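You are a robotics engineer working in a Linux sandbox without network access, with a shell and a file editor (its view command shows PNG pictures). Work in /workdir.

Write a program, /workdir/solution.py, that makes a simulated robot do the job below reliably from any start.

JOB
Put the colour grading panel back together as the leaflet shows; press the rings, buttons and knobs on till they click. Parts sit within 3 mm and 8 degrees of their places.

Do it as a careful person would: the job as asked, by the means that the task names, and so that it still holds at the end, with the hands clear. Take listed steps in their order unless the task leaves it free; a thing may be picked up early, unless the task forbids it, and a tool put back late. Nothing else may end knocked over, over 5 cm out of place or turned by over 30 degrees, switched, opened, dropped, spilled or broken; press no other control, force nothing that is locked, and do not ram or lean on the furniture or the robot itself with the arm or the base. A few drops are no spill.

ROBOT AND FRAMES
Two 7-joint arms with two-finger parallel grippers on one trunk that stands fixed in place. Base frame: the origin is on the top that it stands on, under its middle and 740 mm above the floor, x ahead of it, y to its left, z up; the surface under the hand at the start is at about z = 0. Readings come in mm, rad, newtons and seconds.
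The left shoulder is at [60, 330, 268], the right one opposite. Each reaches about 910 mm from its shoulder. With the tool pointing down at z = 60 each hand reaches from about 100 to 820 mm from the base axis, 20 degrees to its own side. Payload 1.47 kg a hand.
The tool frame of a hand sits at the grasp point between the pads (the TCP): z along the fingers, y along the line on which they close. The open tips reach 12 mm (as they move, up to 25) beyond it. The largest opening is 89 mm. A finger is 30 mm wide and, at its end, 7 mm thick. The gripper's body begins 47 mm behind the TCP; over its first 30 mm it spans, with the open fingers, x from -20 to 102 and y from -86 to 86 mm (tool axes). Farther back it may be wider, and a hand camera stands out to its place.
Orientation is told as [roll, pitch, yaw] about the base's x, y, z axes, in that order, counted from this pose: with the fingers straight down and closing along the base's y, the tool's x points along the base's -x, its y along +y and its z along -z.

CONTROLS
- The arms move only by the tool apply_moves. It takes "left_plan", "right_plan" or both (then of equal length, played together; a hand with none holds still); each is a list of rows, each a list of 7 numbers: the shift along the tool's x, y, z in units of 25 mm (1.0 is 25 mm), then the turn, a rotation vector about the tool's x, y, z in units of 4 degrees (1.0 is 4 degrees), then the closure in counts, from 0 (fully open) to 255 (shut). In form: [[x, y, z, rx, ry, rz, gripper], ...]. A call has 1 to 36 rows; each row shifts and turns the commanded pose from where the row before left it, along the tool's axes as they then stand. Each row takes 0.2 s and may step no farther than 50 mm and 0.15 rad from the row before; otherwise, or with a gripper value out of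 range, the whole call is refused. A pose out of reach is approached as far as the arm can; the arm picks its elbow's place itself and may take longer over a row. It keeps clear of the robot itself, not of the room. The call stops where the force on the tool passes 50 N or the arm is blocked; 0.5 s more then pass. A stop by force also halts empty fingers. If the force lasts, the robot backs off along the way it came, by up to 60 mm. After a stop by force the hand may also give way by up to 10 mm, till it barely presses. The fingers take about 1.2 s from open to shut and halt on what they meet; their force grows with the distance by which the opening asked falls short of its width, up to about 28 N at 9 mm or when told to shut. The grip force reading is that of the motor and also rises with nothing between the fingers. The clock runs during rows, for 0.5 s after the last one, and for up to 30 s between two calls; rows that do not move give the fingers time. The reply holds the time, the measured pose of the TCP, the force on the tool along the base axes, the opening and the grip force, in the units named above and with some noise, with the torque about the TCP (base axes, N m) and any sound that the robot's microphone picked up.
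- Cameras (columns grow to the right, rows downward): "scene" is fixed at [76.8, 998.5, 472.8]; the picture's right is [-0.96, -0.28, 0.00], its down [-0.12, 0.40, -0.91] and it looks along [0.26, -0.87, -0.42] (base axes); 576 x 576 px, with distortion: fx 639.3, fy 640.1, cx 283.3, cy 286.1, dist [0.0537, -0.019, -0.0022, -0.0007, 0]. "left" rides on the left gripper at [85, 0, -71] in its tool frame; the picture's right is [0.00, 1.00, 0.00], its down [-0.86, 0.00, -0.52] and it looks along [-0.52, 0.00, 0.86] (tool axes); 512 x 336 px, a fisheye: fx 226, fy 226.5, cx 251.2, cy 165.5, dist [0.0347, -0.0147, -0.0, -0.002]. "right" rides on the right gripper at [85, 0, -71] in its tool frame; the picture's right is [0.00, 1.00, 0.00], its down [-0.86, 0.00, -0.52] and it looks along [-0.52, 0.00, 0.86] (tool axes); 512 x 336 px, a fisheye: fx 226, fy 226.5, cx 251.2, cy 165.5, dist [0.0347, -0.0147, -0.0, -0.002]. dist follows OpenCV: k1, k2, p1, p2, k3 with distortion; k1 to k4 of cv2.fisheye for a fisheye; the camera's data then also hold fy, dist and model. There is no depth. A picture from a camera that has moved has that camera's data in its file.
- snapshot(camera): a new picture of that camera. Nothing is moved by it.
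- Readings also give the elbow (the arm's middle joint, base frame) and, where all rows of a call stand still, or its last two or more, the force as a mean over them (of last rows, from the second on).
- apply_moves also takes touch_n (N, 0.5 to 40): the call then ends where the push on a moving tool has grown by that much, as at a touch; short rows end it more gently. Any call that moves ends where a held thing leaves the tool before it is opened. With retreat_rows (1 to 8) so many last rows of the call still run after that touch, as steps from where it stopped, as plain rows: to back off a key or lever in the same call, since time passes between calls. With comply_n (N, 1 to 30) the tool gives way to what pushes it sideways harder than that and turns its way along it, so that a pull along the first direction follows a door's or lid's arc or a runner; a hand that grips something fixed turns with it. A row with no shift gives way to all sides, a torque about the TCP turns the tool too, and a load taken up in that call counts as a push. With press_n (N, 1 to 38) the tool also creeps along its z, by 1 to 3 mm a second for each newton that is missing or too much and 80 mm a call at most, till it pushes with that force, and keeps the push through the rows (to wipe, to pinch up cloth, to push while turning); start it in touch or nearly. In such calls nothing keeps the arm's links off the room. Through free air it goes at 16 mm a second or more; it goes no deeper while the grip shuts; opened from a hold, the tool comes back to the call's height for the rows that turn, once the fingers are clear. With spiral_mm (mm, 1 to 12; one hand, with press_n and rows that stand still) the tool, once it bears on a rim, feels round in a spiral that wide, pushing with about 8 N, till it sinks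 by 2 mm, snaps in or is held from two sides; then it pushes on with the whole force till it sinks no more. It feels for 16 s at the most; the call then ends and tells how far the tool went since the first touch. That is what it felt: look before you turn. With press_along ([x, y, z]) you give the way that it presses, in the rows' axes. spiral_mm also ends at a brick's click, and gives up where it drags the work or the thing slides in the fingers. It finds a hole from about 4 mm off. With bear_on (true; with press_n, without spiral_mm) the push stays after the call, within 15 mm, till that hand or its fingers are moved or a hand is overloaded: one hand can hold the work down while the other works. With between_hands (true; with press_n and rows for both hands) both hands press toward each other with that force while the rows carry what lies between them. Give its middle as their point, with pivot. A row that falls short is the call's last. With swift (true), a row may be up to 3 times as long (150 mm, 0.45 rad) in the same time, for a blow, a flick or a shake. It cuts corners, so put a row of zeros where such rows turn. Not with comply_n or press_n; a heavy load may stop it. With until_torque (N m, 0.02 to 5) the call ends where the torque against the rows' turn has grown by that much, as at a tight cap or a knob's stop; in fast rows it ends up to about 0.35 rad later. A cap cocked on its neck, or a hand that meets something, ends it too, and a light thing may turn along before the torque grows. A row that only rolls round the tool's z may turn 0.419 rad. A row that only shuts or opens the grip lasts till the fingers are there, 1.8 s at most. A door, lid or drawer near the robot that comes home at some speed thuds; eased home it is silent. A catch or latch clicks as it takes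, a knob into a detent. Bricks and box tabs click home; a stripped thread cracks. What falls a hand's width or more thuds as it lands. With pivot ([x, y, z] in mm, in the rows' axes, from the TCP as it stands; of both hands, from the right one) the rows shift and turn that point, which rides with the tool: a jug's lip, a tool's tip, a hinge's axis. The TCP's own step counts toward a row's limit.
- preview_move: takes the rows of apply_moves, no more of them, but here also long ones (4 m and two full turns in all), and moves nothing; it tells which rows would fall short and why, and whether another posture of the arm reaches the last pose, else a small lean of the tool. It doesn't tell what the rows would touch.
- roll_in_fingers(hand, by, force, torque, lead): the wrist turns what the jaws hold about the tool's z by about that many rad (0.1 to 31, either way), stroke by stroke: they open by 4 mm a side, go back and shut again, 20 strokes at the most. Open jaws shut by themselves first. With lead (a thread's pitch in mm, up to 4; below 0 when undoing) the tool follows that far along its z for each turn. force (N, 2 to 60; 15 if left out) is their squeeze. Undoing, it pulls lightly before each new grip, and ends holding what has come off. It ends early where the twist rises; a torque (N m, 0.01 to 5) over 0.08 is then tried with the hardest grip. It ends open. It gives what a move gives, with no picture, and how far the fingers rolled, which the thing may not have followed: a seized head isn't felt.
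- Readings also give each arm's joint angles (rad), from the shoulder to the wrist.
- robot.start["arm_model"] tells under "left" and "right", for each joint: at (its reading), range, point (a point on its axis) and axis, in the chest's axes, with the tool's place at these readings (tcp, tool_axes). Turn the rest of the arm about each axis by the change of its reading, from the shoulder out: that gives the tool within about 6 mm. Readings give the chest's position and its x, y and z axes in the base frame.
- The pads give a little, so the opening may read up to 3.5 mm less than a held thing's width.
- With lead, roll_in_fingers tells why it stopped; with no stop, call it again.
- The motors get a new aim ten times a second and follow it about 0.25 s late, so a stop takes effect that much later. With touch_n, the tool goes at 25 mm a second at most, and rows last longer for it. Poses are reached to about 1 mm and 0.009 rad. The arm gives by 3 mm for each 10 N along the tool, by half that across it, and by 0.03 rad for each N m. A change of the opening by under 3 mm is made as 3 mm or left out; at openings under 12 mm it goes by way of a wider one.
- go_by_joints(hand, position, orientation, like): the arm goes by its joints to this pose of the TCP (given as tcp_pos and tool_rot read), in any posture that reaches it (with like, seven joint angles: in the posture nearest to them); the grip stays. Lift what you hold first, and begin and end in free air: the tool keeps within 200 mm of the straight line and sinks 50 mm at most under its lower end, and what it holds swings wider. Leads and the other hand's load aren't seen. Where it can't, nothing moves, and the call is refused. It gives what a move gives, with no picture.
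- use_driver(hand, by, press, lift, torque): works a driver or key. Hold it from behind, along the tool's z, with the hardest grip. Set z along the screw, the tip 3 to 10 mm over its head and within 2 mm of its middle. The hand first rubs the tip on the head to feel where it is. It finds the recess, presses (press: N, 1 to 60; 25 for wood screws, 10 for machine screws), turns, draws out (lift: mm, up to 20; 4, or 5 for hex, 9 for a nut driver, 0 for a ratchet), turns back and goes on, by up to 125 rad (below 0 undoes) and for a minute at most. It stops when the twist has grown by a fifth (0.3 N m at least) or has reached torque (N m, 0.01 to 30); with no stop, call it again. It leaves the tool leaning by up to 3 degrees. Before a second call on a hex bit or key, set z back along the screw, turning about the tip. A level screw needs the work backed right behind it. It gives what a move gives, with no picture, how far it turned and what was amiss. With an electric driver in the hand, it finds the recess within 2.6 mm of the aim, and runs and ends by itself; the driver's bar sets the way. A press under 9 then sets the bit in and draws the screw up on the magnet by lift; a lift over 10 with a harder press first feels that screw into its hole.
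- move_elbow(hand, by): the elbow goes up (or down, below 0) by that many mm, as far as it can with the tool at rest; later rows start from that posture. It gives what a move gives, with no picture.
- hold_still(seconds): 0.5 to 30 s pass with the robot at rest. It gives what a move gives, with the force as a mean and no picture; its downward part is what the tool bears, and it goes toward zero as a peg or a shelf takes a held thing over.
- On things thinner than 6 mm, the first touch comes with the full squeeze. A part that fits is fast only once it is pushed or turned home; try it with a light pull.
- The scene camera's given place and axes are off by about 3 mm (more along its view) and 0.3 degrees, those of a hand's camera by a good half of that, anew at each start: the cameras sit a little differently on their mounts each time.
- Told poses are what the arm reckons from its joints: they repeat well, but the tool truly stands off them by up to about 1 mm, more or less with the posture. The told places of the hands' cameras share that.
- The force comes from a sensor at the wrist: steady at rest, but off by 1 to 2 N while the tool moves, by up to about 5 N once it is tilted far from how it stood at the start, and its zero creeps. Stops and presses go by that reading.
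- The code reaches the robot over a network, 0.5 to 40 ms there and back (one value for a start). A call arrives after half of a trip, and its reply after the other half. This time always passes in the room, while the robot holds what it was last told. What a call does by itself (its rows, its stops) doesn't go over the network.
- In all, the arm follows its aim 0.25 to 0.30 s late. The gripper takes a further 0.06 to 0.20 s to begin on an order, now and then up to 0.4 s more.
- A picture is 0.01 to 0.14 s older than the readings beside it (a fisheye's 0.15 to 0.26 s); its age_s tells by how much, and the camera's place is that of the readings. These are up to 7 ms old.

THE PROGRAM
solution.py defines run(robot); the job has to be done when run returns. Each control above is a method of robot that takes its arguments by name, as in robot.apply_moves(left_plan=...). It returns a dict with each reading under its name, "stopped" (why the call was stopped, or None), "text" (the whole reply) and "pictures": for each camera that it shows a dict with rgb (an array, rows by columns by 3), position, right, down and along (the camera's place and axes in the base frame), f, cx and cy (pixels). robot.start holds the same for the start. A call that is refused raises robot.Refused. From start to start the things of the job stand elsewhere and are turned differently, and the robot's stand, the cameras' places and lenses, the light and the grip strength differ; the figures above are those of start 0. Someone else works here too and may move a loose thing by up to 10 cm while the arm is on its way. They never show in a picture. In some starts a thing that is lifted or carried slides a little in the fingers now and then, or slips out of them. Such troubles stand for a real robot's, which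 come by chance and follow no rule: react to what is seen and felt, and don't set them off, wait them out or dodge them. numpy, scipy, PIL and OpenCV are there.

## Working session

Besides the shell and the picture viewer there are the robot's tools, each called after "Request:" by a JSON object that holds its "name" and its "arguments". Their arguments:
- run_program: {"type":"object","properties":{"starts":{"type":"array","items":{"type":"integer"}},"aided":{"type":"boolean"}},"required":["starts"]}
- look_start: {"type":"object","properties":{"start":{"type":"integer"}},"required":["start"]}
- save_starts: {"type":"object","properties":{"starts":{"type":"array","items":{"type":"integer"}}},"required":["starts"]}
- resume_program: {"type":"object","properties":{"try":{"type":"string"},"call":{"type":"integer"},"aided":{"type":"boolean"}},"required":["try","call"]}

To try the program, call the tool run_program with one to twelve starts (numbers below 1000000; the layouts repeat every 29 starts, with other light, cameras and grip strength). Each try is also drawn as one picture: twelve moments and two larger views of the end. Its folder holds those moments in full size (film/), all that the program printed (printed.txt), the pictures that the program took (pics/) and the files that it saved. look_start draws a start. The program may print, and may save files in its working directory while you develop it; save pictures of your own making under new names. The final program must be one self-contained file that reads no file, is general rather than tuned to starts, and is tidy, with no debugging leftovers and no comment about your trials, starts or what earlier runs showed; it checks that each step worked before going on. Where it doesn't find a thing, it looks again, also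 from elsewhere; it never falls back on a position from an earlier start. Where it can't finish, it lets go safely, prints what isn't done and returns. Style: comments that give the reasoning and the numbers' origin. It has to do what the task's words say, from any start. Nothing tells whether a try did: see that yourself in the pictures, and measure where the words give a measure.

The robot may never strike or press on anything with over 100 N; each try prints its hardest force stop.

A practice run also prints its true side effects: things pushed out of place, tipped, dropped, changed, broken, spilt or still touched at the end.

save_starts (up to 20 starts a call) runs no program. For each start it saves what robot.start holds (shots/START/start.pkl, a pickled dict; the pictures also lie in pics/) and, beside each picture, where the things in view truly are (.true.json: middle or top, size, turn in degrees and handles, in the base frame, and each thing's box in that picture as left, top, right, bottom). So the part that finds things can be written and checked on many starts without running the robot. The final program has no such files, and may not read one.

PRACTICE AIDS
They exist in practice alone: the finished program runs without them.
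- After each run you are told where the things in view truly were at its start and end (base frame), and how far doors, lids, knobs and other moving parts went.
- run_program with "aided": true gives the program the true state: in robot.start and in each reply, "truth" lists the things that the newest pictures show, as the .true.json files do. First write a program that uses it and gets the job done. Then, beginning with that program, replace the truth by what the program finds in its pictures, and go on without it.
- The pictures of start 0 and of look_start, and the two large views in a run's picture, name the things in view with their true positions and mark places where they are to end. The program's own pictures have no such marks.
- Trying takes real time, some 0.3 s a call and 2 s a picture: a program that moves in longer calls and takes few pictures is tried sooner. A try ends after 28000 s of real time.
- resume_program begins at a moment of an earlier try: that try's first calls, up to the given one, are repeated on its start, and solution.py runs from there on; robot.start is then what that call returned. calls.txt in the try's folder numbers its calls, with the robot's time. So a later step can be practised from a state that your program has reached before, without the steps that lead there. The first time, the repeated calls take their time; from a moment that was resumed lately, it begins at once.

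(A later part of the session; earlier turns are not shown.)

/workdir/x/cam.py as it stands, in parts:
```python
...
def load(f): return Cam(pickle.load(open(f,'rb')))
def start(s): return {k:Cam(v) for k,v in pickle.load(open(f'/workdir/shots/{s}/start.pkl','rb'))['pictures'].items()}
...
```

Request:
{"name": "run_program", "arguments": {"starts": [0,2,4,7,8,15,18,26], "aided": true}}

```text
start 0: the program ran to its end; ended at 762 s after 639 calls; force stops 0; side effects: gp knob2 is still touched; picture: runs/011_start0/film.png
truly, at the start (base frame, mm): grading panel middle [340.0, 200.0, 33.0], turned -90.0 degrees; teal trackball middle [190.0, 347.0, 32.0], turned -168.0 degrees; white trackball middle [445.0, 445.0, 33.0], turned -90.0 degrees; orange trackball middle [196.0, 252.0, 32.0], turned 94.0 degrees; trackball ring middle [285.0, 518.0, 17.0], turned 96.0 degrees; trackball ring middle [360.0, 445.0, 17.0], turned -90.0 degrees; trackball ring middle [450.0, 535.0, 17.0], turned -90.0 degrees; silver panel knob middle [387.0, -156.0, 19.0], turned -28.0 degrees; silver panel knob middle [523.0, -129.0, 19.0], turned -106.0 degrees; red panel knob middle [540.0, -91.0, 10.0], turned 87.0 degrees; green panel knob middle [167.0, -15.0, 10.0], turned 87.0 degrees; blue panel knob middle [378.0, -99.0, 19.0], turned 26.0 degrees; silver panel knob middle [394.0, -202.0, 19.0], turned -29.0 degrees; white panel button middle [219.0, -53.0, 16.0], turned 98.0 degrees; yellow panel button middle [274.0, -32.0, 16.0], turned 8.0 degrees; red panel button middle [138.0, -194.0, 6.0], turned -82.0 degrees
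truly, at the end (base frame, mm): grading panel middle [339.0, 198.0, 33.0], turned -90.0 degrees; teal trackball middle [295.0, 314.0, 42.0], turned 173.0 degrees; white trackball middle [293.0, 198.0, 42.0], turned -90.0 degrees; orange trackball middle [292.0, 83.0, 42.0], turned 77.0 degrees; trackball ring middle [294.0, 313.0, 51.0], turned 35.0 degrees; trackball ring middle [292.0, 83.0, 51.0], turned -91.0 degrees; trackball ring middle [293.0, 198.0, 51.0], turned -71.0 degrees; silver panel knob middle [387.0, -156.0, 19.0], turned -28.0 degrees; silver panel knob middle [410.0, 57.0, 53.0], turned 13.0 degrees; red panel knob middle [260.0, -519.0, 237.0], turned 63.0 degrees; green panel knob middle [411.0, 169.0, 53.0], turned 31.0 degrees; blue panel knob middle [410.0, 113.0, 53.0], turned 25.0 degrees; silver panel knob middle [394.0, -202.0, 19.0], turned -29.0 degrees; white panel button middle [360.0, 86.0, 51.0], turned 90.0 degrees; yellow panel button middle [362.0, 254.0, 51.0], turned 0.0 degrees; red panel button middle [361.0, 198.0, 51.0], turned -90.0 degrees
 hand would fall short: row 1, 2, 3, 4, 5, 6 (row 1: joint 6, 7 at its end (1 is at the shoulder); short by 14.0 mm and 0.14 rad; another posture
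[ 753.4 #626]   preview right hand would fall short: row 1, 2, 3, 4, 5, 6, 7, 8, 9, 10 (row 1: joint 6, 7 at its end (1 is at the shoulder); short by 2.0 mm and 0.14 rad; ano
[ 753.4 #627]   preview right hand would fall short: row 1, 2, 3, 4, 5, 6, 7, 8, 9, 10 (row 1: joint 6, 7 at its end (1 is at the shoulder); short by 11.0 mm and 0.14 rad; an
[ 753.4 #628]   preview right hand would fall short: row 1, 2, 3, 4, 5, 6, 7, 8, 9, 10 (row 1: joint 6, 7 at its end (1 is at the shoulder); short by 13.0 mm and 0.14 rad; an
[ 753.4 #629]   preview right hand would fall short: row 1, 2, 3, 4, 5, 6 (row 1: joint 6, 7 at its end (1 is at the shoulder); short by 17.0 mm and 0.14 rad; another posture
[ 753.4 #630]   preview right hand would fall short: row 1, 2 (row 1: joint 6, 7 at its end (1 is at the shoulder); short by 18.0 mm and 0.14 rad; another posture of the arm 
[ 753.4 #631]   preview right hand would fall short: row 1, 2, 3, 4, 5, 6, 7, 8, 9, 10 (row 1: joint 6, 7 at its end (1 is at the shoulder); short by 3.0 mm and 0.14 rad; ano
[ 753.4 #632]   preview right hand would fall short: row 1, 2, 3, 4, 5, 6, 7, 8, 9, 10 (row 1: joint 6, 7 at its end (1 is at the shoulder); short by 15.0 mm and 0.14 rad; an
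[ 753.4 #633]   preview right hand would fall short: row 1, 2, 3, 4, 5, 6 (row 1: joint 6, 7 at its end (1 is at the shoulder); short by 19.0 mm and 0.14 rad; another posture
[ 753.4 #634]   preview right hand would fall short: row 1, 2 (row 1: joint 6, 7 at its end (1 is at the shoulder); short by 6.0 mm and 0.14 rad; another posture of the arm r
[ 753.4 #635]   preview right hand would fall short: row 1, 2 (row 1: joint 6, 7 at its end (1 is at the shoulder); short by 14.0 mm and 0.14 rad; another posture of the arm 
[ 753.4 #636]   preview right hand would fall short: row 1, 2, 3, 4, 5, 6 (row 1: joint 6, 7 at its end (1 is at the shoulder); short by 18.0 mm and 0.14 rad; another posture
[ 753.4 #636] recover right <seat red knob -28> -> None (3.2s)
Stopped: the right hand finds no way there
[ 758.1 #637]   call right {} [473.8, -31.2, 110.4] F [-0.7, 0.8, -0.1] w 20.0 None right hand out of reach, approached as far as the arm can: row 1 (row 1: joint 6, 7 at its end (1 is at the shoulder); short by 45.0 mm and 0.0 rad)
Not done: silver knob, silver knob, red knob
clock 762 calls 639 pics 97 real 1243 cpu 67

start 2: the program ran to its end; ended at 906 s after 638 calls; force stops 0; side effects: none; picture: runs/011_start2/film.png
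truly, at the start (base frame, mm): grading panel middle [340.0, 0.0, 33.0], turned -90.0 degrees; teal trackball middle [360.0, 335.0, 33.0], turned -90.0 degrees; white trackball middle [445.0, 245.0, 33.0], turned -90.0 degrees; orange trackball middle [223.0, 222.0, 32.0], turned -21.0 degrees; trackball ring middle [270.0, 335.0, 17.0], turned -90.0 degrees; trackball ring middle [360.0, 245.0, 17.0], turned -90.0 degrees; trackball ring middle [462.0, 345.0, 17.0], turned -73.0 degrees; silver panel knob middle [447.0, -372.0, 19.0], turned -163.0 degrees; silver panel knob middle [483.0, -263.0, 19.0], turned 33.0 degrees; red panel knob middle [357.0, -232.0, 19.0], turned -164.0 degrees; green panel knob middle [231.0, -356.0, 19.0], turned 88.0 degrees; blue panel knob middle [491.0, -330.0, 19.0], turned 127.0 degrees; silver panel knob middle [402.0, -343.0, 19.0], turned 79.0 degrees; white panel button middle [184.0, -427.0, 11.0], turned -106.0 degrees; yellow panel button middle [245.0, -223.0, 16.0], turned -118.0 degrees; red panel button middle [305.0, -454.0, 6.0], turned -147.0 degrees
truly, at the end (base frame, mm): grading panel middle [339.0, -1.0, 33.0], turned -90.0 degrees; teal trackball middle [294.0, 114.0, 42.0], turned -10.0 degrees; white trackball middle [294.0, -2.0, 42.0], turned -75.0 degrees; orange trackball middle [293.0, -116.0, 42.0], turned -52.0 degrees; trackball ring middle [293.0, -1.0, 51.0], turned -171.0 degrees; trackball ring middle [293.0, -116.0, 51.0], turned -132.0 degrees; trackball ring middle [294.0, 114.0, 51.0], turned -114.0 degrees; silver panel knob middle [412.0, 82.0, 53.0], turned -83.0 degrees; silver panel knob middle [410.0, -142.0, 53.0], turned 93.0 degrees; red panel knob middle [411.0, 26.0,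 53.0], turned -123.0 degrees; green panel knob middle [411.0, -30.0, 53.0], turned 155.0 degrees; blue panel knob middle [411.0, -86.0, 53.0], turned -114.0 degrees; silver panel knob middle [412.0, 138.0, 53.0], turned 178.0 degrees; white panel button middle [184.0, -427.0, 11.0], turned -107.0 degrees; yellow panel button middle [362.0, 54.0, 51.0], turned -91.0 degrees; red panel button middle [361.0, -2.0, 51.0], turned -91.0 degrees
': 4.5} [447.7, -372.1, 40.2] F [-0.4, 0.6, 0.6] w 33.2 None
[ 847.2 #612] pick right <silver knob [ 447.2 -372.1   18.8] T0 sh0.39 ld7 pr1.19> <seat silver knob -84> -> <grasp <[ 447.2 -372.1   41. ] y-101 l0> w20.0 o33.0 dTrue> (0.5s)
[ 850.8 #614] go right -> <[411.9  82.6  74.4] y-21 l0> (0.1s)
[ 850.8 #615] sight True [338.56  -0.9 ] 269.39 d [-0.6  -0.19] labels 7
[ 850.8 #615] held knob [-0.   0.  21.6] seen (array([-0.4, -0.5,  1.3]), 'perp 0.7', 'T2') TRUE [ 0.5 -0.2 -0.1] T0
[ 855.6 #617]   call right {'touch_n': 5} [411.9, 82.2, 82.8] F [-0.1, 0.6, 0.3] w 20.0 stopped in row 16 (right hand): the force on the tool changed by as much as was asked; the commanded pose now 
[ 863.4 #618]   call right {'press_n': 20, 'spiral_mm': 4} [412.2, 81.7, 73.2] F [0.3, 1.7, 0.5] w 20.0 stopped in row 2 (right hand): it sank and bears again, or is held from two sides; the commanded pose is now t the right tool went since the first touch: [0.0, -0.9, -2.7] heard: snap
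[ 865.5 #620] insert right <seat silver knob -84> -> True (0.3s)
[ 869.2 #622] go right -> <[ 371.6 -422.7   95. ] y-111 l0> (0.0s)
[ 869.2 #623] examine right <silver knob [ 402.1 -343.4   18.8] T0 sh0.38 ld6 pr1.15> -> <silver knob [ 402.2 -343.4   18.8] T0 sh0.41 ld9 pr1.15> (0.3s)
[ 872.4 #625] go right -> <grasp <[ 402.2 -343.4   41. ] y-96 l0> w20.0 o33.0 dTrue> (0.0s)
[ 875.7 #627]   call right {'touch_n': 4.5} [402.3, -343.4, 41.4] F [-0.3, 0.9, 0.4] w 32.8 None
[ 878.0 #629] pick right <silver knob [ 402.2 -343.4   18.8] T0 sh0.41 ld9 pr1.15> <seat silver knob -140> -> <grasp <[ 402.2 -343.4   41. ] y-96 l0> w20.0 o33.0 dTrue> (0.5s)
[ 882.0 #631] go right -> <[412.3 138.3  75.3] y4 l0> (0.1s)
[ 882.0 #632] sight True [338.37  -2.28] 269.35 d [-0.19 -1.38] labels 6
[ 882.0 #632] held knob [ 0.2  0.  22.5] seen (array([-0.2,  0. ,  1.2]), 'perp 0.7', 'T0') TRUE [0.5 0.7 0.5] T0
[ 886.5 #634]   call right {'touch_n': 5} [412.6, 136.8, 84.6] F [-0.1, 0.9, 1.1] w 20.0 stopped in row 14 (right hand): the force on the tool changed by as much as was asked; the commanded pose now 
[ 896.8 #635]   call right {'press_n': 20, 'spiral_mm': 4} [412.6, 138.4, 74.4] F [-0.3, 0.2, 1.4] w 20.0 stopped in row 2 (right hand): it sank and bears again, or is held from two sides; the commanded pose is now t the right tool went since the first touch: [0.1, 0.9, -2.5] heard: snap
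[ 898.8 #637] insert right <seat silver knob -140> -> True (0.3s)
Not done: white button
clock 906 calls 638 pics 147 real 1499 cpu 83

start 4: the program ran to its end; ended at 681 s after 438 calls; force stops 0; side effects: none; picture: runs/011_start4/film.png
truly, at the start (base frame, mm): grading panel middle [360.0, 139.0, 33.0], turned -87.0 degrees; teal trackball middle [360.0, 485.0, 33.0], turned -90.0 degrees; white trackball middle [445.0, 395.0, 33.0], turned -90.0 degrees; orange trackball middle [275.0, 395.0, 33.0], turned -90.0 degrees; trackball ring middle [198.0, 290.0, 17.0], turned -44.0 degrees; trackball ring middle [360.0, 395.0, 17.0], turned -90.0 degrees; trackball ring middle [450.0, 485.0, 17.0], turned -90.0 degrees; silver panel knob middle [395.0, -191.0, 19.0], turned -161.0 degrees; silver panel knob middle [376.0, -92.0, 19.0], turned -98.0 degrees; red panel knob middle [418.0, -296.0, 10.0], turned 3.0 degrees; green panel knob middle [285.0, -133.0, 19.0], turned -116.0 degrees; blue panel knob middle [463.0, -278.0, 10.0], turned 180.0 degrees; silver panel knob middle [471.0, -104.0, 19.0], turned -26.0 degrees; white panel button middle [81.0, -161.0, 6.0], turned 61.0 degrees; yellow panel button middle [184.0, -74.0, 13.0], turned 56.0 degrees; red panel button middle [296.0, -188.0, 16.0], turned 39.0 degrees
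truly, at the end (base frame, mm): grading panel middle [359.0, 138.0, 33.0], turned -88.0 degrees; teal trackball middle [309.0, 251.0, 42.0], turned -90.0 degrees; white trackball middle [313.0, 136.0, 42.0], turned -70.0 degrees; orange trackball middle [317.0, 21.0, 42.0], turned -172.0 degrees; trackball ring middle [317.0, 21.0, 51.0], turned -106.0 degrees; trackball ring middle [313.0, 136.0, 51.0], turned -50.0 degrees; trackball ring middle [309.0, 251.0, 51.0], turned 165.0 degrees; silver panel knob middle [436.0, 0.0, 53.0], turned -62.0 degrees; silver panel knob middle [426.0, 280.0, 53.0], turned 160.0 degrees; red panel knob middle [430.0, 168.0, 53.0], turned -72.0 degrees; green panel knob middle [432.0, 112.0, 53.0], turned -37.0 degrees; blue panel knob middle [434.0, 56.0, 53.0], turned 138.0 degrees; silver panel knob middle [428.0, 224.0, 53.0], turned 13.0 degrees; white panel button middle [377.0, 250.0, 51.0], turned 2.0 degrees; yellow panel button middle [379.0, 194.0, 51.0], turned 2.0 degrees; red panel button middle [381.0, 138.0, 51.0], turned 92.0 degrees
9]   call right {'touch_n': 4.5} [471.7, -102.9, 41.5] F [0.2, 0.0, -0.7] w 32.8 None
[ 623.0 #411] pick right <silver knob [ 470.9 -103.6   18.8] T0 sh0.41 ld10 pr1.21> <seat silver knob -84> -> <grasp <[ 470.9 -103.6   41. ] y-60 l0> w20.0 o33.0 dTrue> (0.5s)
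[ 626.0 #413] go right -> <[426.9 224.6  75.3] y-20 l0> (0.0s)
[ 626.0 #414] sight True [358.35 138.29] 271.87 d [0.5  0.05] labels 7
[ 626.0 #414] held knob [-0.3  0.  22.5] seen (array([-0.3,  0.2,  1. ]), 'perp 0.5', 'T1') TRUE [ 0.   0.3 -0. ] T0
[ 630.7 #416]   call right {'touch_n': 5} [427.4, 224.6, 84.9] F [-0.2, -0.5, -0.2] w 19.9 stopped in row 15 (right hand): the force on the tool changed by as much as was asked; the commanded pose now 
[ 634.4 #417]   call right {'press_n': 20, 'spiral_mm': 4} [427.7, 223.1, 74.7] F [0.6, 0.0, 0.1] w 19.5 stopped in row 2 (right hand): it sank and bears again, or is held from two sides; the commanded pose is now t the right tool went since the first touch: [0.0, -1.6, -10.1] heard: snap
[ 636.7 #419] insert right <seat silver knob -84> -> True (0.2s)
[ 646.8 #422] go left -> <[318.1 -29.9  95. ] y133 l0> (0.0s)
[ 646.8 #423] examine left <silver knob [376.6 -91.6  18.8] T0 sh0.31 ld7 pr1.11> -> <silver knob [375.2 -91.3  18.8] T0 sh0.43 ld9 pr1.11> (0.3s)
[ 648.9 #425] go left -> <grasp <[375.2 -91.3  41. ] y133 l0> w20.0 o33.0 dTrue> (0.0s)
[ 652.2 #427]   call left {'touch_n': 4.5} [375.6, -91.6, 40.6] F [0.5, 0.0, 0.6] w 33.6 None
[ 654.5 #429] pick left <silver knob [375.2 -91.3  18.8] T0 sh0.43 ld9 pr1.11> <seat silver knob -140> -> <grasp <[375.2 -91.3  41. ] y133 l0> w20.0 o33.0 dTrue> (0.5s)
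[ 658.5 #431] go left -> <[425.5 280.4  74.6] y33 l0> (0.1s)
[ 658.5 #432] sight True [357.67 136.08] 271.71 d [-0.68 -2.21] labels 4
[ 658.5 #432] held knob [-0.3  0.  21.8] seen (array([ 0.1, -0. ,  0.9]), 'perp 0.7', 'T3') TRUE [0.6 0.6 0.5] T0
[ 663.2 #434]   call left {'touch_n': 5} [426.8, 278.8, 83.1] F [0.5, 0.3, 1.2] w 19.9 stopped in row 15 (left hand): the force on the tool changed by as much as was asked; the commanded pose now l
[ 672.4 #435]   call left {'press_n': 20, 'spiral_mm': 4} [426.0, 280.6, 72.4] F [2.1, 0.0, 0.5] w 19.9 stopped in row 2 (left hand): it sank and bears again, or is held from two sides; the commanded pose is now th the left tool went since the first touch: [-0.8, 2.1, -3.5] heard: snap
[ 674.5 #437] insert left <seat silver knob -140> -> True (0.2s)
The panel is put together.
clock 681 calls 438 pics 86 real 1140 cpu 41

start 7: the program ran to its end; ended at 934 s after 604 calls; force stops 0; side effects: none; picture: runs/011_start7/film.png
truly, at the start (base frame, mm): grading panel middle [340.0, 50.0, 33.0], turned -90.0 degrees; teal trackball middle [192.0, 191.0, 32.0], turned -79.0 degrees; white trackball middle [445.0, 295.0, 33.0], turned -90.0 degrees; orange trackball middle [275.0, 295.0, 33.0], turned -90.0 degrees; trackball ring middle [311.0, 381.0, 17.0], turned -84.0 degrees; trackball ring middle [360.0, 295.0, 17.0], turned -90.0 degrees; trackball ring middle [450.0, 385.0, 17.0], turned -90.0 degrees; silver panel knob middle [542.0, -254.0, 13.0], turned 170.0 degrees; silver panel knob middle [360.0, -187.0, 19.0], turned -136.0 degrees; red panel knob middle [489.0, -395.0, 10.0], turned -177.0 degrees; green panel knob middle [256.0, -266.0, 19.0], turned -124.0 degrees; blue panel knob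 middle [399.0, -397.0, 10.0], turned -179.0 degrees; silver panel knob middle [407.0, -202.0, 19.0], turned -46.0 degrees; white panel button middle [298.0, -151.0, 16.0], turned -143.0 degrees; yellow panel button middle [201.0, -266.0, 16.0], turned 88.0 degrees; red panel button middle [286.0, -362.0, 16.0], turned 50.0 degrees
truly, at the end (base frame, mm): grading panel middle [339.0, 45.0, 33.0], turned -91.0 degrees; teal trackball middle [192.0, 191.0, 32.0], turned -79.0 degrees; white trackball middle [294.0, 46.0, 42.0], turned 10.0 degrees; orange trackball middle [291.0, -69.0, 42.0], turned -120.0 degrees; trackball ring middle [293.0, 46.0, 51.0], turned -105.0 degrees; trackball ring middle [291.0, -69.0, 51.0], turned -72.0 degrees; trackball ring middle [404.0, 240.0, 34.0], turned -97.0 degrees; silver panel knob middle [414.0, 183.0, 53.0], turned 0.0 degrees; silver panel knob middle [409.0, -97.0, 53.0], turned -56.0 degrees; red panel knob middle [412.0, 71.0, 53.0], turned 38.0 degrees; green panel knob middle [411.0, 15.0, 53.0], turned -85.0 degrees; blue panel knob middle [410.0, -41.0, 53.0], turned 137.0 degrees; silver panel knob middle [413.0, 127.0, 53.0], turned -6.0 degrees; white panel button middle [359.0, -68.0, 51.0], turned -91.0 degrees; yellow panel button middle [362.0, 100.0, 51.0], turned 89.0 degrees; red panel button middle [361.0, 44.0, 51.0], turned -2.0 degrees
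at silver knob -84> -> True (0.3s)
[ 857.8 #566] go right -> <[ 533.7 -339.7   95. ] y-95 l0> (0.0s)
[ 859.3 #569] go right -> <[ 603.9 -339.2   95. ] y-95 l0> (0.0s)
[ 859.3 #570] examine right <silver knob [ 541.4 -255.    12.7] T34 sh0.05 ld10 pr0.46> -> <silver knob [ 541.5 -253.9   12.7] T34 sh0.25 ld14 pr0.60> (0.9s)
[ 863.9 #572] go right -> <grasp <[ 549.9 -254.2   35.9] y178 l20> w20.0 o33.0 dFalse> (0.5s)
[ 867.4 #574]   call right {'touch_n': 4.5} [549.9, -253.5, 34.9] F [0.3, -0.4, -0.5] w 33.3 None
[ 869.7 #576] pick right <silver knob [ 541.5 -253.9   12.7] T34 sh0.25 ld14 pr0.60> <seat silver knob -140> -> <grasp <[ 549.9 -254.2   35.9] y178 l20> w20.0 o33.0 dFalse> (1.1s)
[ 873.0 #578] go right -> <[ 491.3 -161.6   41.9] y-150 l14> (0.0s)
[ 876.3 #579]   call right {'touch_n': 3.5} [490.6, -161.3, 42.3] F [0.1, -0.3, -0.3] w 19.5 None
[ 878.4 #581] set_down right <seat silver knob -140> -> None (0.3s)
[ 879.8 #583] go right -> <[ 421.6 -200.9   95. ] y-150 l0> (0.0s)
[ 879.8 #584] examine right <silver knob [ 495.3 -158.5   18.8] T0 sh0.00 ld0 pr1.50> -> <silver knob [ 495.2 -158.9   18.8] T0 sh0.46 ld8 pr1.50> (0.2s)
[ 881.6 #586] go right -> <grasp <[ 495.2 -158.9   41. ] y-150 l0> w20.0 o33.0 dTrue> (0.0s)
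[ 884.9 #588]   call right {'touch_n': 4.5} [495.2, -158.6, 40.8] F [0.3, -0.5, -0.3] w 33.3 None
[ 887.2 #590] pick right <silver knob [ 495.2 -158.9   18.8] T0 sh0.46 ld8 pr1.50> <seat silver knob -140> -> <grasp <[ 495.2 -158.9   41. ] y-150 l0> w20.0 o33.0 dTrue> (0.5s)
[ 892.7 #592] go right -> <[411.7 188.5  74.8] y10 l0> (0.2s)
[ 892.7 #593] sight True [338.07  47.32] 269.39 d [-0.7  -1.69] labels 6
[ 892.7 #593] held knob [-0.  0. 22.] seen (array([-0.2, -0.3,  2.1]), 'perp 1.3', 'T0') TRUE [ 0.6  0.5 -0.1] T0
[ 897.8 #595]   call right {'touch_n': 5} [412.4, 187.2, 82.8] F [0.7, 1.4, -1.5] w 19.5 stopped in row 17 (right hand): the force on the tool changed by as much as was asked; the commanded pose now 
[ 915.4 #596]   call right {'press_n': 20, 'spiral_mm': 4} [414.7, 184.2, 75.3] F [0.3, -2.4, 9.4] w 19.5 None the right tool went since the first touch: [2.5, -3.0, -0.9]
[ 926.3 #602]   call right {'touch_n': 25, 'retreat_rows': 1} [414.4, 183.7, 93.2] F [0.3, 0.0, 0.0] w 0.0 None heard: snap
[ 927.2 #603] press_home right <seat silver knob -140> [414.8 183.6  53.3] -> True (0.0s)
[ 927.2 #603] insert right <seat silver knob -140> -> True (0.4s)
Not done: teal ball, silver ring
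clock 934 calls 604 pics 122 real 1520 cpu 71

start 8: the program ran to its end; ended at 890 s after 597 calls; force stops 0; side effects: none; picture: runs/011_start8/film.png
truly, at the start (base frame, mm): grading panel middle [340.0, 100.0, 33.0], turned -90.0 degrees; teal trackball middle [360.0, 435.0, 33.0], turned -90.0 degrees; white trackball middle [445.0, 345.0, 33.0], turned -90.0 degrees; orange trackball middle [275.0, 345.0, 33.0], turned -90.0 degrees; trackball ring middle [270.0, 435.0, 17.0], turned -90.0 degrees; trackball ring middle [360.0, 345.0, 17.0], turned -90.0 degrees; trackball ring middle [450.0, 435.0, 17.0], turned -90.0 degrees; silver panel knob middle [424.0, -131.0, 19.0], turned 55.0 degrees; silver panel knob middle [350.0, -150.0, 19.0], turned -155.0 degrees; red panel knob middle [365.0, -277.0, 19.0], turned 88.0 degrees; green panel knob middle [204.0, -282.0, 19.0], turned -130.0 degrees; blue panel knob middle [495.0, -241.0, 19.0], turned 175.0 degrees; silver panel knob middle [463.0, -317.0, 19.0], turned -36.0 degrees; white panel button middle [183.0, -209.0, 12.0], turned 60.0 degrees; yellow panel button middle [234.0, -196.0, 16.0], turned 23.0 degrees; red panel button middle [235.0, -344.0, 6.0], turned -88.0 degrees
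truly, at the end (base frame, mm): grading panel middle [340.0, 98.0, 33.0], turned -90.0 degrees; teal trackball middle [294.0, 214.0, 42.0], turned -126.0 degrees; white trackball middle [294.0, 99.0, 42.0], turned -10.0 degrees; orange trackball middle [294.0, -16.0, 42.0], turned -150.0 degrees; trackball ring middle [294.0, 213.0, 51.0], turned 170.0 degrees; trackball ring middle [293.0, -17.0, 51.0], turned -109.0 degrees; trackball ring middle [294.0, 98.0, 51.0], turned -149.0 degrees; silver panel knob middle [411.0, -42.0, 53.0], turned 157.0 degrees; silver panel knob middle [412.0, 182.0, 53.0], turned -34.0 degrees; red panel knob middle [412.0, 126.0, 53.0], turned -153.0 degrees; green panel knob middle [412.0, 70.0, 53.0], turned 43.0 degrees; blue panel knob middle [411.0, 14.0, 53.0], turned -44.0 degrees; silver panel knob middle [412.0, 238.0, 53.0], turned 124.0 degrees; white panel button middle [361.0, -14.0, 51.0], turned 0.0 degrees; yellow panel button middle [362.0, 154.0, 51.0], turned -90.0 degrees; red panel button middle [235.0, -344.0, 6.0], turned -88.0 degrees
0.5, 41.2] F [0.0, -0.4, 0.7] w 33.5 None
[ 834.3 #571] pick right <silver knob [ 349.3 -150.5   18.8] T0 sh0.43 ld6 pr0.95> <seat silver knob -84> -> <grasp <[ 349.3 -150.5   41. ] y-140 l0> w20.0 o33.0 dTrue> (0.5s)
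[ 838.7 #573] go right -> <[412.  183.4  75.2] y-20 l0> (0.1s)
[ 838.7 #574] sight True [340.32  99.2 ] 269.95 d [ 0.1 -0.1] labels 7
[ 838.7 #574] held knob [-0.1  0.  22.4] seen (array([-0.6,  0.3,  0.7]), 'perp 0.3', 'T1') TRUE [ 0.3  0.5 -0.1] T1
[ 843.5 #576]   call right {'touch_n': 5} [412.4, 182.6, 83.4] F [0.0, -0.2, 0.2] w 19.9 stopped in row 16 (right hand): the force on the tool changed by as much as was asked; the commanded pose now 
[ 850.1 #577]   call right {'press_n': 20, 'spiral_mm': 4} [412.5, 181.6, 74.6] F [0.2, 0.0, 0.1] w 19.9 stopped in row 2 (right hand): it sank and bears again, or is held from two sides; the commanded pose is now t the right tool went since the first touch: [0.0, -1.0, -2.1] heard: snap
[ 852.2 #579] insert right <seat silver knob -84> -> True (0.3s)
[ 856.2 #581] go right -> <[ 434.6 -396.8   95. ] y-110 l0> (0.1s)
[ 856.2 #582] examine right <silver knob [ 463.5 -316.8   18.8] T0 sh0.26 ld5 pr0.86> -> <silver knob [ 462.9 -316.7   18.8] T0 sh0.39 ld6 pr0.86> (0.4s)
[ 858.8 #584] go right -> <grasp <[ 462.9 -316.7   41. ] y-155 l0> w20.0 o33.0 dTrue> (0.0s)
[ 862.2 #586]   call right {'touch_n': 4.5} [462.6, -316.5, 39.8] F [0.0, 0.0, 0.4] w 32.8 None
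[ 864.4 #588] pick right <silver knob [ 462.9 -316.7   18.8] T0 sh0.39 ld6 pr0.86> <seat silver knob -140> -> <grasp <[ 462.9 -316.7   41. ] y-155 l0> w20.0 o33.0 dTrue> (0.6s)
[ 869.8 #590] go right -> <[413.  239.2  75.1] y5 l0> (0.1s)
[ 869.8 #591] sight True [340.38  98.22] 269.83 d [ 0.06 -0.98] labels 6
[ 869.8 #591] held knob [ 0.6  0.  22.3] seen (array([-0.6,  0.3,  0.3]), 'perp 0.4', 'T0') TRUE [-0.7  0.8  0.2] T1
[ 874.5 #593]   call right {'touch_n': 5} [413.2, 238.3, 83.4] F [-0.1, -0.1, 0.3] w 19.9 stopped in row 15 (right hand): the force on the tool changed by as much as was asked; the commanded pose now 
[ 881.2 #594]   call right {'press_n': 20, 'spiral_mm': 4} [412.5, 236.7, 75.1] F [-0.4, 1.6, 0.8] w 19.9 stopped in row 2 (right hand): it sank and bears again, or is held from two sides; the commanded pose is now t the right tool went since the first touch: [-0.5, -1.7, -1.5] heard: snap
[ 883.2 #596] insert right <seat silver knob -140> -> True (0.3s)
Not done: white button, red button
clock 890 calls 597 pics 120 real 1398 cpu 74

start 15: the program ran to its end; ended at 670 s after 460 calls; force stops 0; side effects: none; picture: runs/011_start15/film.png
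truly, at the start (base frame, mm): grading panel middle [340.0, 200.0, 33.0], turned -90.0 degrees; teal trackball middle [360.0, 535.0, 33.0], turned -90.0 degrees; white trackball middle [445.0, 445.0, 33.0], turned -90.0 degrees; orange trackball middle [275.0, 445.0, 33.0], turned -90.0 degrees; trackball ring middle [270.0, 535.0, 17.0], turned -90.0 degrees; trackball ring middle [360.0, 445.0, 17.0], turned -90.0 degrees; trackball ring middle [459.0, 549.0, 17.0], turned -42.0 degrees; silver panel knob middle [517.0, -120.0, 19.0], turned 16.0 degrees; silver panel knob middle [474.0, -176.0, 19.0], turned 174.0 degrees; red panel knob middle [505.0, -70.0, 19.0], turned -100.0 degrees; green panel knob middle [252.0, -83.0, 19.0], turned 117.0 degrees; blue panel knob middle [373.0, -178.0, 19.0], turned -102.0 degrees; silver panel knob middle [444.0, -129.0, 19.0], turned 49.0 degrees; white panel button middle [316.0, -239.0, 10.0], turned -154.0 degrees; yellow panel button middle [66.0, -149.0, 6.0], turned -89.0 degrees; red panel button middle [239.0, -121.0, 16.0], turned -86.0 degrees
truly, at the end (base frame, mm): grading panel middle [338.0, 201.0, 33.0], turned -89.0 degrees; teal trackball middle [290.0, 315.0, 42.0], turned -113.0 degrees; white trackball middle [292.0, 200.0, 42.0], turned -90.0 degrees; orange trackball middle [293.0, 85.0, 42.0], turned -151.0 degrees; trackball ring middle [290.0, 315.0, 51.0], turned 150.0 degrees; trackball ring middle [293.0, 85.0, 51.0], turned -149.0 degrees; trackball ring middle [292.0, 200.0, 51.0], turned -101.0 degrees; silver panel knob middle [408.0, 341.0, 53.0], turned -91.0 degrees; silver panel knob middle [408.0, 285.0, 53.0], turned 87.0 degrees; red panel knob middle [409.0, 229.0, 53.0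], turned -59.0 degrees; green panel knob middle [410.0, 173.0, 53.0], turned 138.0 degrees; blue panel knob middle [411.0, 117.0, 53.0], turned 77.0 degrees; silver panel knob middle [411.0, 61.0, 53.0], turned 129.0 degrees; white panel button middle [358.0, 313.0, 51.0], turned -90.0 degrees; yellow panel button middle [359.0, 257.0, 51.0], turned 91.0 degrees; red panel button middle [360.0, 201.0, 51.0], turned -179.0 degrees
er); short by 5.0 mm and 0.07 rad; another p
[ 637.5 #439]   preview left hand would fall short: row 4, 5, 6, 7, 8, 9 (row 4: joint 6, 7 at its end (1 is at the shoulder); short by 7.0 mm and 0.087 rad; another posture 
[ 637.5 #440]   preview left hand would fall short: row 4, 5, 6, 7 (row 4: joint 6, 7 at its end (1 is at the shoulder); short by 11.0 mm and 0.105 rad; another posture of th
[ 637.5 #441]   preview left hand would fall short: row 4, 5, 6, 7, 8, 9, 10, 11, 12 (row 4: joint 6, 7 at its end (1 is at the shoulder); short by 6.0 mm and 0.105 rad; anot
[ 637.5 #442]   preview left hand would fall short: row 4, 5 (row 4: joint 6, 7 at its end (1 is at the shoulder); short by 22.0 mm and 0.14 rad; another posture of the arm r
[ 637.5 #443]   preview left hand would fall short: row 4 (row 4: joint 6, 7 at its end (1 is at the shoulder); short by 23.0 mm and 0.07 rad; another posture of the arm reac
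[ 637.5 #444]   preview left hand would fall short: row 4, 5, 6, 7, 8, 9, 10, 11 (row 4: joint 6, 7 at its end (1 is at the shoulder); short by 5.0 mm and 0.07 rad; another p
[ 637.5 #445]   preview left hand would fall short: row 4, 5, 6, 7, 8, 9, 10, 11 (row 4: joint 6, 7 at its end (1 is at the shoulder); short by 5.0 mm and 0.07 rad; another p
[ 639.7 #447] go left -> <grasp <[496.3 -12.1  41. ] y163 l0> w20.0 o33.0 dTrue> (0.2s)
[ 643.0 #449]   call left {'touch_n': 4.5} [496.8, -10.6, 40.6] F [-0.3, -0.5, 0.0] w 32.8 None
[ 645.3 #451] pick left <silver knob [496.3 -12.1  18.8] T0 sh0.47 ld9 pr1.50> <seat silver knob -140> -> <grasp <[496.3 -12.1  41. ] y163 l0> w20.0 o33.0 dTrue> (0.7s)
[ 649.7 #453] go left -> <[412.  340.1  75. ] y43 l0> (0.1s)
[ 649.7 #454] sight True [338.37 200.48] 270.27 d [-1.84  0.48] labels 4
[ 649.7 #454] held knob [ 0.   0.  22.2] seen (array([-0.4, -0. ,  1.7]), 'perp 0.9', 'T1') TRUE [ 0.6 -0.2  0.8] T0
[ 655.1 #456]   call left {'touch_n': 5} [409.9, 341.2, 76.8] F [-0.7, 0.1, 0.7] w 19.9 stopped in row 19 (left hand): the force on the tool changed by as much as was asked; the commanded pose now l
[ 662.6 #457]   call left {'press_n': 20, 'spiral_mm': 4} [407.4, 341.8, 73.2] F [-0.9, -0.6, -0.1] w 19.9 stopped in row 2 (left hand): it sank and bears again, or is held from two sides; the commanded pose is now th the left tool went since the first touch: [-2.3, 0.4, -3.4] heard: snap
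[ 664.6 #459] insert left <seat silver knob -140> -> True (0.3s)
The panel is put together.
clock 670 calls 460 pics 84 real 1114 cpu 38

start 18: the program ran to its end; ended at 963 s after 817 calls; force stops 0; side effects: none; picture: runs/011_start18/film.png
truly, at the start (base frame, mm): grading panel middle [340.0, 100.0, 33.0], turned -90.0 degrees; teal trackball middle [360.0, 435.0, 33.0], turned -90.0 degrees; white trackball middle [445.0, 345.0, 33.0], turned -90.0 degrees; orange trackball middle [237.0, 324.0, 32.0], turned -40.0 degrees; trackball ring middle [270.0, 435.0, 17.0], turned -90.0 degrees; trackball ring middle [360.0, 345.0, 17.0], turned -90.0 degrees; trackball ring middle [183.0, 232.0, 15.0], turned -104.0 degrees; silver panel knob middle [480.0, -154.0, 19.0], turned -152.0 degrees; silver panel knob middle [522.0, -223.0, 19.0], turned -57.0 degrees; red panel knob middle [527.0, -139.0, 19.0], turned -133.0 degrees; green panel knob middle [270.0, -351.0, 9.0], turned 60.0 degrees; blue panel knob middle [446.0, -233.0, 19.0], turned 99.0 degrees; silver panel knob middle [368.0, -231.0, 19.0], turned -43.0 degrees; white panel button middle [185.0, -330.0, 10.0], turned 158.0 degrees; yellow panel button middle [219.0, -274.0, 16.0], turned -171.0 degrees; red panel button middle [136.0, -199.0, 6.0], turned -126.0 degrees
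truly, at the end (base frame, mm): grading panel middle [339.0, 98.0, 33.0], turned -90.0 degrees; teal trackball middle [294.0, 213.0, 42.0], turned -51.0 degrees; white trackball middle [292.0, 98.0, 42.0], turned -109.0 degrees; orange trackball middle [293.0, -17.0, 42.0], turned -95.0 degrees; trackball ring middle [293.0, 213.0, 51.0], turned 150.0 degrees; trackball ring middle [293.0, 98.0, 51.0], turned -111.0 degrees; trackball ring middle [292.0, -17.0, 51.0], turned -137.0 degrees; silver panel knob middle [410.0, -43.0, 53.0], turned -32.0 degrees; silver panel knob middle [411.0, 237.0, 53.0], turned 23.0 degrees; red panel knob middle [496.0, -108.0, 19.0], turned -90.0 degrees; green panel knob middle [411.0, 69.0, 53.0], turned 160.0 degrees; blue panel knob middle [410.0, 13.0, 53.0], turned -42.0 degrees; silver panel knob middle [411.0, 181.0, 53.0], turned 177.0 degrees; white panel button middle [184.0, -333.0, 6.0], turned 157.0 degrees; yellow panel button middle [361.0, 154.0, 51.0], turned -180.0 degrees; red panel button middle [361.0, 98.0, 51.0], turned -180.0 degrees
31.0, 40.7] F [-0.9, -0.4, -0.2] w 33.1 None
[ 911.2 #791] pick right <silver knob [ 368.5 -231.    18.8] T0 sh0.45 ld10 pr1.14> <seat silver knob -84> -> <grasp <[ 368.5 -231.    41. ] y106 l0> w20.0 o33.0 dTrue> (0.6s)
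[ 920.1 #793] go right -> <[410.5 181.5  74.8] y-34 l0> (0.2s)
[ 920.1 #794] sight True [338.83  98.66] 270.06 d [0.25 1.17] labels 6
[ 920.1 #794] held knob [-0.2  0.  22. ] seen (array([-0.3,  0.1,  0.2]), 'perp 0.2', 'T0') TRUE [-0.4  0.   0. ] T0
[ 924.9 #796]   call right {'touch_n': 5} [410.7, 183.0, 83.8] F [-1.3, -0.8, 0.0] w 19.7 stopped in row 15 (right hand): the force on the tool changed by as much as was asked; the commanded pose now 
[ 928.3 #797]   call right {'press_n': 20, 'spiral_mm': 4} [410.1, 181.4, 73.5] F [-0.4, 0.2, 0.2] w 19.7 stopped in row 2 (right hand): it sank and bears again, or is held from two sides; the commanded pose is now t the right tool went since the first touch: [-0.3, -1.4, -10.4] heard: snap
[ 930.6 #799] insert right <seat silver knob -84> -> True (0.4s)
[ 934.2 #801] go right -> <[ 516.6 -307.    95. ] y-94 l0> (0.0s)
[ 934.2 #802] examine right <silver knob [ 522.  -222.1   18.8] T0 sh0.30 ld9 pr1.09> -> <silver knob [ 522.  -222.    18.8] T0 sh0.39 ld8 pr1.09> (0.4s)
[ 936.3 #804] go right -> <grasp <[ 522. -222.   41.] y-79 l0> w20.0 o33.0 dTrue> (0.0s)
[ 939.7 #806]   call right {'touch_n': 4.5} [521.8, -221.3, 41.2] F [-0.7, -0.3, -0.1] w 33.1 None
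[ 942.0 #808] pick right <silver knob [ 522.  -222.    18.8] T0 sh0.39 ld8 pr1.09> <seat silver knob -140> -> <grasp <[ 522. -222.   41.] y-79 l0> w20.0 o33.0 dTrue> (0.6s)
[ 946.1 #810] go right -> <[410.2 238.7  75.1] y1 l0> (0.1s)
[ 946.1 #811] sight True [339.44  98.09] 269.79 d [ 0.61 -0.57] labels 6
[ 946.1 #811] held knob [-0.5  0.  22.3] seen (array([-1.1,  0.4,  0.9]), 'perp 0.4', 'T1') TRUE [-1.3 -0.1  0.4] T0
[ 950.7 #813]   call right {'touch_n': 5} [411.2, 237.6, 84.4] F [-1.1, -0.5, -0.1] w 20.0 stopped in row 15 (right hand): the force on the tool changed by as much as was asked; the commanded pose now 
[ 953.8 #814]   call right {'press_n': 20, 'spiral_mm': 4} [410.0, 236.9, 74.4] F [-1.0, 0.5, 0.7] w 20.0 stopped in row 2 (right hand): it sank and bears again, or is held from two sides; the commanded pose is now t the right tool went since the first touch: [-1.2, -0.7, -9.9] heard: snap
[ 955.9 #816] insert right <seat silver knob -140> -> True (0.3s)
Not done: white button, red knob
clock 963 calls 817 pics 109 real 1556 cpu 64

start 26: the program ran to its end; ended at 578 s after 627 calls; force stops 0; side effects: gp knob4 is still touched; picture: runs/011_start26/film.png
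truly, at the start (base frame, mm): grading panel middle [340.0, 0.0, 33.0], turned -90.0 degrees; teal trackball middle [360.0, 335.0, 33.0], turned -90.0 degrees; white trackball middle [445.0, 245.0, 33.0], turned -90.0 degrees; orange trackball middle [222.0, 216.0, 32.0], turned 157.0 degrees; trackball ring middle [270.0, 335.0, 17.0], turned -90.0 degrees; trackball ring middle [360.0, 245.0, 17.0], turned -90.0 degrees; trackball ring middle [450.0, 335.0, 17.0], turned -90.0 degrees; silver panel knob middle [545.0, -267.0, 10.0], turned -90.0 degrees; silver panel knob middle [345.0, -439.0, 10.0], turned 0.0 degrees; red panel knob middle [342.0, -247.0, 19.0], turned 75.0 degrees; green panel knob middle [160.0, -395.0, 9.0], turned 92.0 degrees; blue panel knob middle [494.0, -296.0, 19.0], turned 178.0 degrees; silver panel knob middle [424.0, -347.0, 19.0], turned -96.0 degrees; white panel button middle [199.0, -353.0, 16.0], turned -133.0 degrees; yellow panel button middle [156.0, -262.0, 6.0], turned -57.0 degrees; red panel button middle [301.0, -431.0, 10.0], turned 179.0 degrees
truly, at the end (base frame, mm): grading panel middle [337.0, 0.0, 33.0], turned -91.0 degrees; teal trackball middle [293.0, 116.0, 42.0], turned -9.0 degrees; white trackball middle [292.0, 0.0, 42.0], turned -90.0 degrees; orange trackball middle [289.0, -114.0, 42.0], turned -175.0 degrees; trackball ring middle [291.0, 1.0, 51.0], turned -171.0 degrees; trackball ring middle [289.0, -114.0, 51.0], turned -153.0 degrees; trackball ring middle [293.0, 116.0, 51.0], turned -171.0 degrees; silver panel knob middle [545.0, -267.0, 10.0], turned -90.0 degrees; silver panel knob middle [345.0, -439.0, 10.0], turned 0.0 degrees; red panel knob middle [342.0, -247.0, 19.0],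 turned 75.0 degrees; green panel knob middle [160.0, -395.0, 9.0], turned 92.0 degrees; blue panel knob middle [260.0, -520.0, 237.0], turned 76.0 degrees; silver panel knob middle [407.0, -141.0, 53.0], turned -96.0 degrees; white panel button middle [361.0, 112.0, 51.0], turned -1.0 degrees; yellow panel button middle [360.0, 56.0, 51.0], turned -2.0 degrees; red panel button middle [359.0, 0.0, 51.0], turned -91.0 degrees
: row 1, 2, 3, 4 (row 1: joint 6, 7 at its end (1 is at the shoulder); short by 21.0 mm and 0.14 rad; another posture of th
[ 572.9 #614]   preview right hand would fall short: row 1, 2, 3, 4 (row 1: joint 6, 7 at its end (1 is at the shoulder); short by 19.0 mm and 0.14 rad; another posture of th
[ 572.9 #615]   preview right hand would fall short: row 1, 2, 3, 4 (row 1: joint 6, 7 at its end (1 is at the shoulder); short by 23.0 mm and 0.14 rad; another posture of th
[ 572.9 #616]   preview right hand would fall short: row 1, 2, 3, 4 (row 1: joint 6, 7 at its end (1 is at the shoulder); short by 27.0 mm and 0.14 rad; another posture of th
[ 572.9 #617]   preview right hand would fall short: row 1, 2, 3, 4 (row 1: joint 6, 7 at its end (1 is at the shoulder); short by 19.0 mm and 0.14 rad; another posture of th
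[ 572.9 #618]   preview right hand would fall short: row 1, 2, 3, 4 (row 1: joint 6, 7 at its end (1 is at the shoulder); short by 30.0 mm and 0.14 rad; another posture of th
[ 572.9 #619]   preview right hand would fall short: row 1, 2, 3, 4 (row 1: joint 6, 7 at its end (1 is at the shoulder); short by 27.0 mm and 0.14 rad; another posture of th
[ 572.9 #620]   preview right hand would fall short: row 1, 2, 3, 4 (row 1: joint 6, 7 at its end (1 is at the shoulder); short by 32.0 mm and 0.14 rad; another posture of th
[ 572.9 #621]   preview right hand would fall short: row 1, 2, 3, 4 (row 1: joint 6, 7 at its end (1 is at the shoulder); short by 30.0 mm and 0.14 rad; another posture of th
[ 572.9 #622]   preview right hand would fall short: row 1, 2, 3, 4 (row 1: joint 6, 7 at its end (1 is at the shoulder); short by 25.0 mm and 0.14 rad; another posture of th
[ 572.9 #623]   preview right hand would fall short: row 1, 2, 3, 4, 5, 6, 7, 8 (row 1: joint 6, 7 at its end (1 is at the shoulder); short by 13.0 mm and 0.14 rad; another p
[ 572.9 #624]   preview right hand would fall short: row 1, 2, 3, 4 (row 1: joint 6, 7 at its end (1 is at the shoulder); short by 26.0 mm and 0.14 rad; another posture of th
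[ 572.9 #624] recover right <seat blue knob 84> -> None (2.1s)
Stopped: the right hand finds no way there
[ 575.3 #625]   call right {} [490.4, -292.7, 131.9] F [0.3, -0.1, 0.5] w 20.1 None right hand out of reach, approached as far as the arm can: row 1 (row 1: joint 6, 7 at its end (1 is at the shoulder); short by 29.0 mm and 0.0 rad)
Not done: silver knob, silver knob, red knob, green knob, blue knob
clock 578 calls 627 pics 70 real 997 cpu 39
```

```bash
cd /workdir && python3 - <<'E'
import pickle
s=pickle.load(open('shots/26/start.pkl','rb'))
for h in ('left','right'):
    m=s['arm_model'][h]
    print(h, {k:v for k,v in m.items() if k!='joints'} if isinstance(m,dict) else '')
    for j in m['joints']: print('  ',j)
E
grep -v "preview" runs/011_start26/printed.txt | tail -14 | cut -c1-220; grep -c preview runs/011_start*/printed.txt; grep preview runs/011_start*/printed.txt | sed -e 's/.*(row [0-9]*: //; s/; short by.*//' | sort | uniq -c | sort -rn | head
```

```text
left {'at': [0.7086, -0.26424, 0.12968, 1.9073, 0.03351, 1.49435, -2.30942], 'range': [[-3.05433, 3.05433], [-2.02458, 2.05949], [-3.05433, 3.05433], [-0.05236, 3.15905], [-3.05433, 3.05433], [-1.65806, 3.10669], [-3.05433, 3.05433]], 'point': [[60.0, 330.0, 0.0], [60.0, 330.0, 0.0], [1.9, 379.8, 282.9], [35.6, 341.9, 296.5], [267.7, 83.6, 348.3], [267.7, 83.6, 348.3], [319.1, 27.3, 251.4]], 'axis': [[0.0, 0.0, -1.0], [0.6508, 0.7592, 0.0], [0.1983, -0.17, -0.9653], [0.7402, 0.6716, 0.0338], [-0.672, 0.7368, 0.0743], [0.7389, 0.6738, 0.0005], [-0.0018, 0.0012, 1.0]], 'slides': [False, False, False, False, False, False, False], 'tcp': [319.4, 27.1, 101.6], 'tool_axes': [[-1.0, -0.0007, -0.0018], [-0.0007, 1.0, -0.0012], [0.0018, -0.0012, -1.0]]}
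[ 552.2 #468] press_home right <seat silver knob 140> [ 406.7 -139.9   54.3] -> True (0.0s)
[ 552.2 #468] insert right <seat silver knob 140> -> True (0.2s)
[ 554.2 #473] go right -> <[ 419.9 -336.6   95. ] y-151 l0> (0.1s)
[ 554.2 #474] examine right <blue knob [ 494.4 -295.8   18.8] T0 sh0.48 ld8 pr1.35> -> <blue knob [ 494.3 -295.2   18.8] T0 sh0.45 ld8 pr1.35> (0.2s)
[ 557.1 #479] go right -> <grasp <[ 494.3 -295.2   41. ] y-121 l0> w20.0 o33.0 dTrue> (0.1s)
[ 560.3 #481]   call right {'touch_n': 4.5} [493.3, -295.6, 41.4] F [0.7, 0.0, 0.4] w 32.6 None
[ 562.6 #483] pick right <blue knob [ 494.3 -295.2   18.8] T0 sh0.45 ld8 pr1.35> <seat blue knob 84> -> <grasp <[ 494.3 -295.2   41. ] y-121 l0> w20.0 o33.0 dTrue> (0.4s)
blue knob: the right hand finds no way there
[ 569.2 #542]   call right {} [492.3, -294.2, 98.9] F [0.6, 0.1, 0.4] w 20.1 None right hand out of reach, approached as far as the arm can: row 1 (row 1: joint 6, 7 at its end (1 is at the shoulder); short by 13.0 mm an
[ 572.9 #624] recover right <seat blue knob 84> -> None (2.1s)
Stopped: the right hand finds no way there
[ 575.3 #625]   call right {} [490.4, -292.7, 131.9] F [0.3, -0.1, 0.5] w 20.1 None right hand out of reach, approached as far as the arm can: row 1 (row 1: joint 6, 7 at its end (1 is at the shoulder); short by 29.0 mm 
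Not done: silver knob, silver knob, red knob, green knob, blue knob
clock 578 calls 627 pics 70 real 997 cpu 39
runs/011_start0/printed.txt:140
runs/011_start15/printed.txt:31
runs/011_start18/printed.txt:194
runs/011_start2/printed.txt:0
runs/011_start26/printed.txt:259
runs/011_start4/printed.txt:0
runs/011_start7/printed.txt:0
runs/011_start8/printed.txt:33
    371 joint 6, 7 at its end (1 is at the shoulder)
    149 the arm would meet the robot's body
    127 joint 1 at its end (1 is at the shoulder)
      7 joint 1, 7 at its end (1 is at the shoulder)
      2 joint 6, 7 at its end (1 is at the shoulder); s
      1 joint 6, 7 at its end (1 is at the shoulTraceback (most recent call last):
  File "<stdin>", line 6, in <module>
KeyError: 'joints'
```

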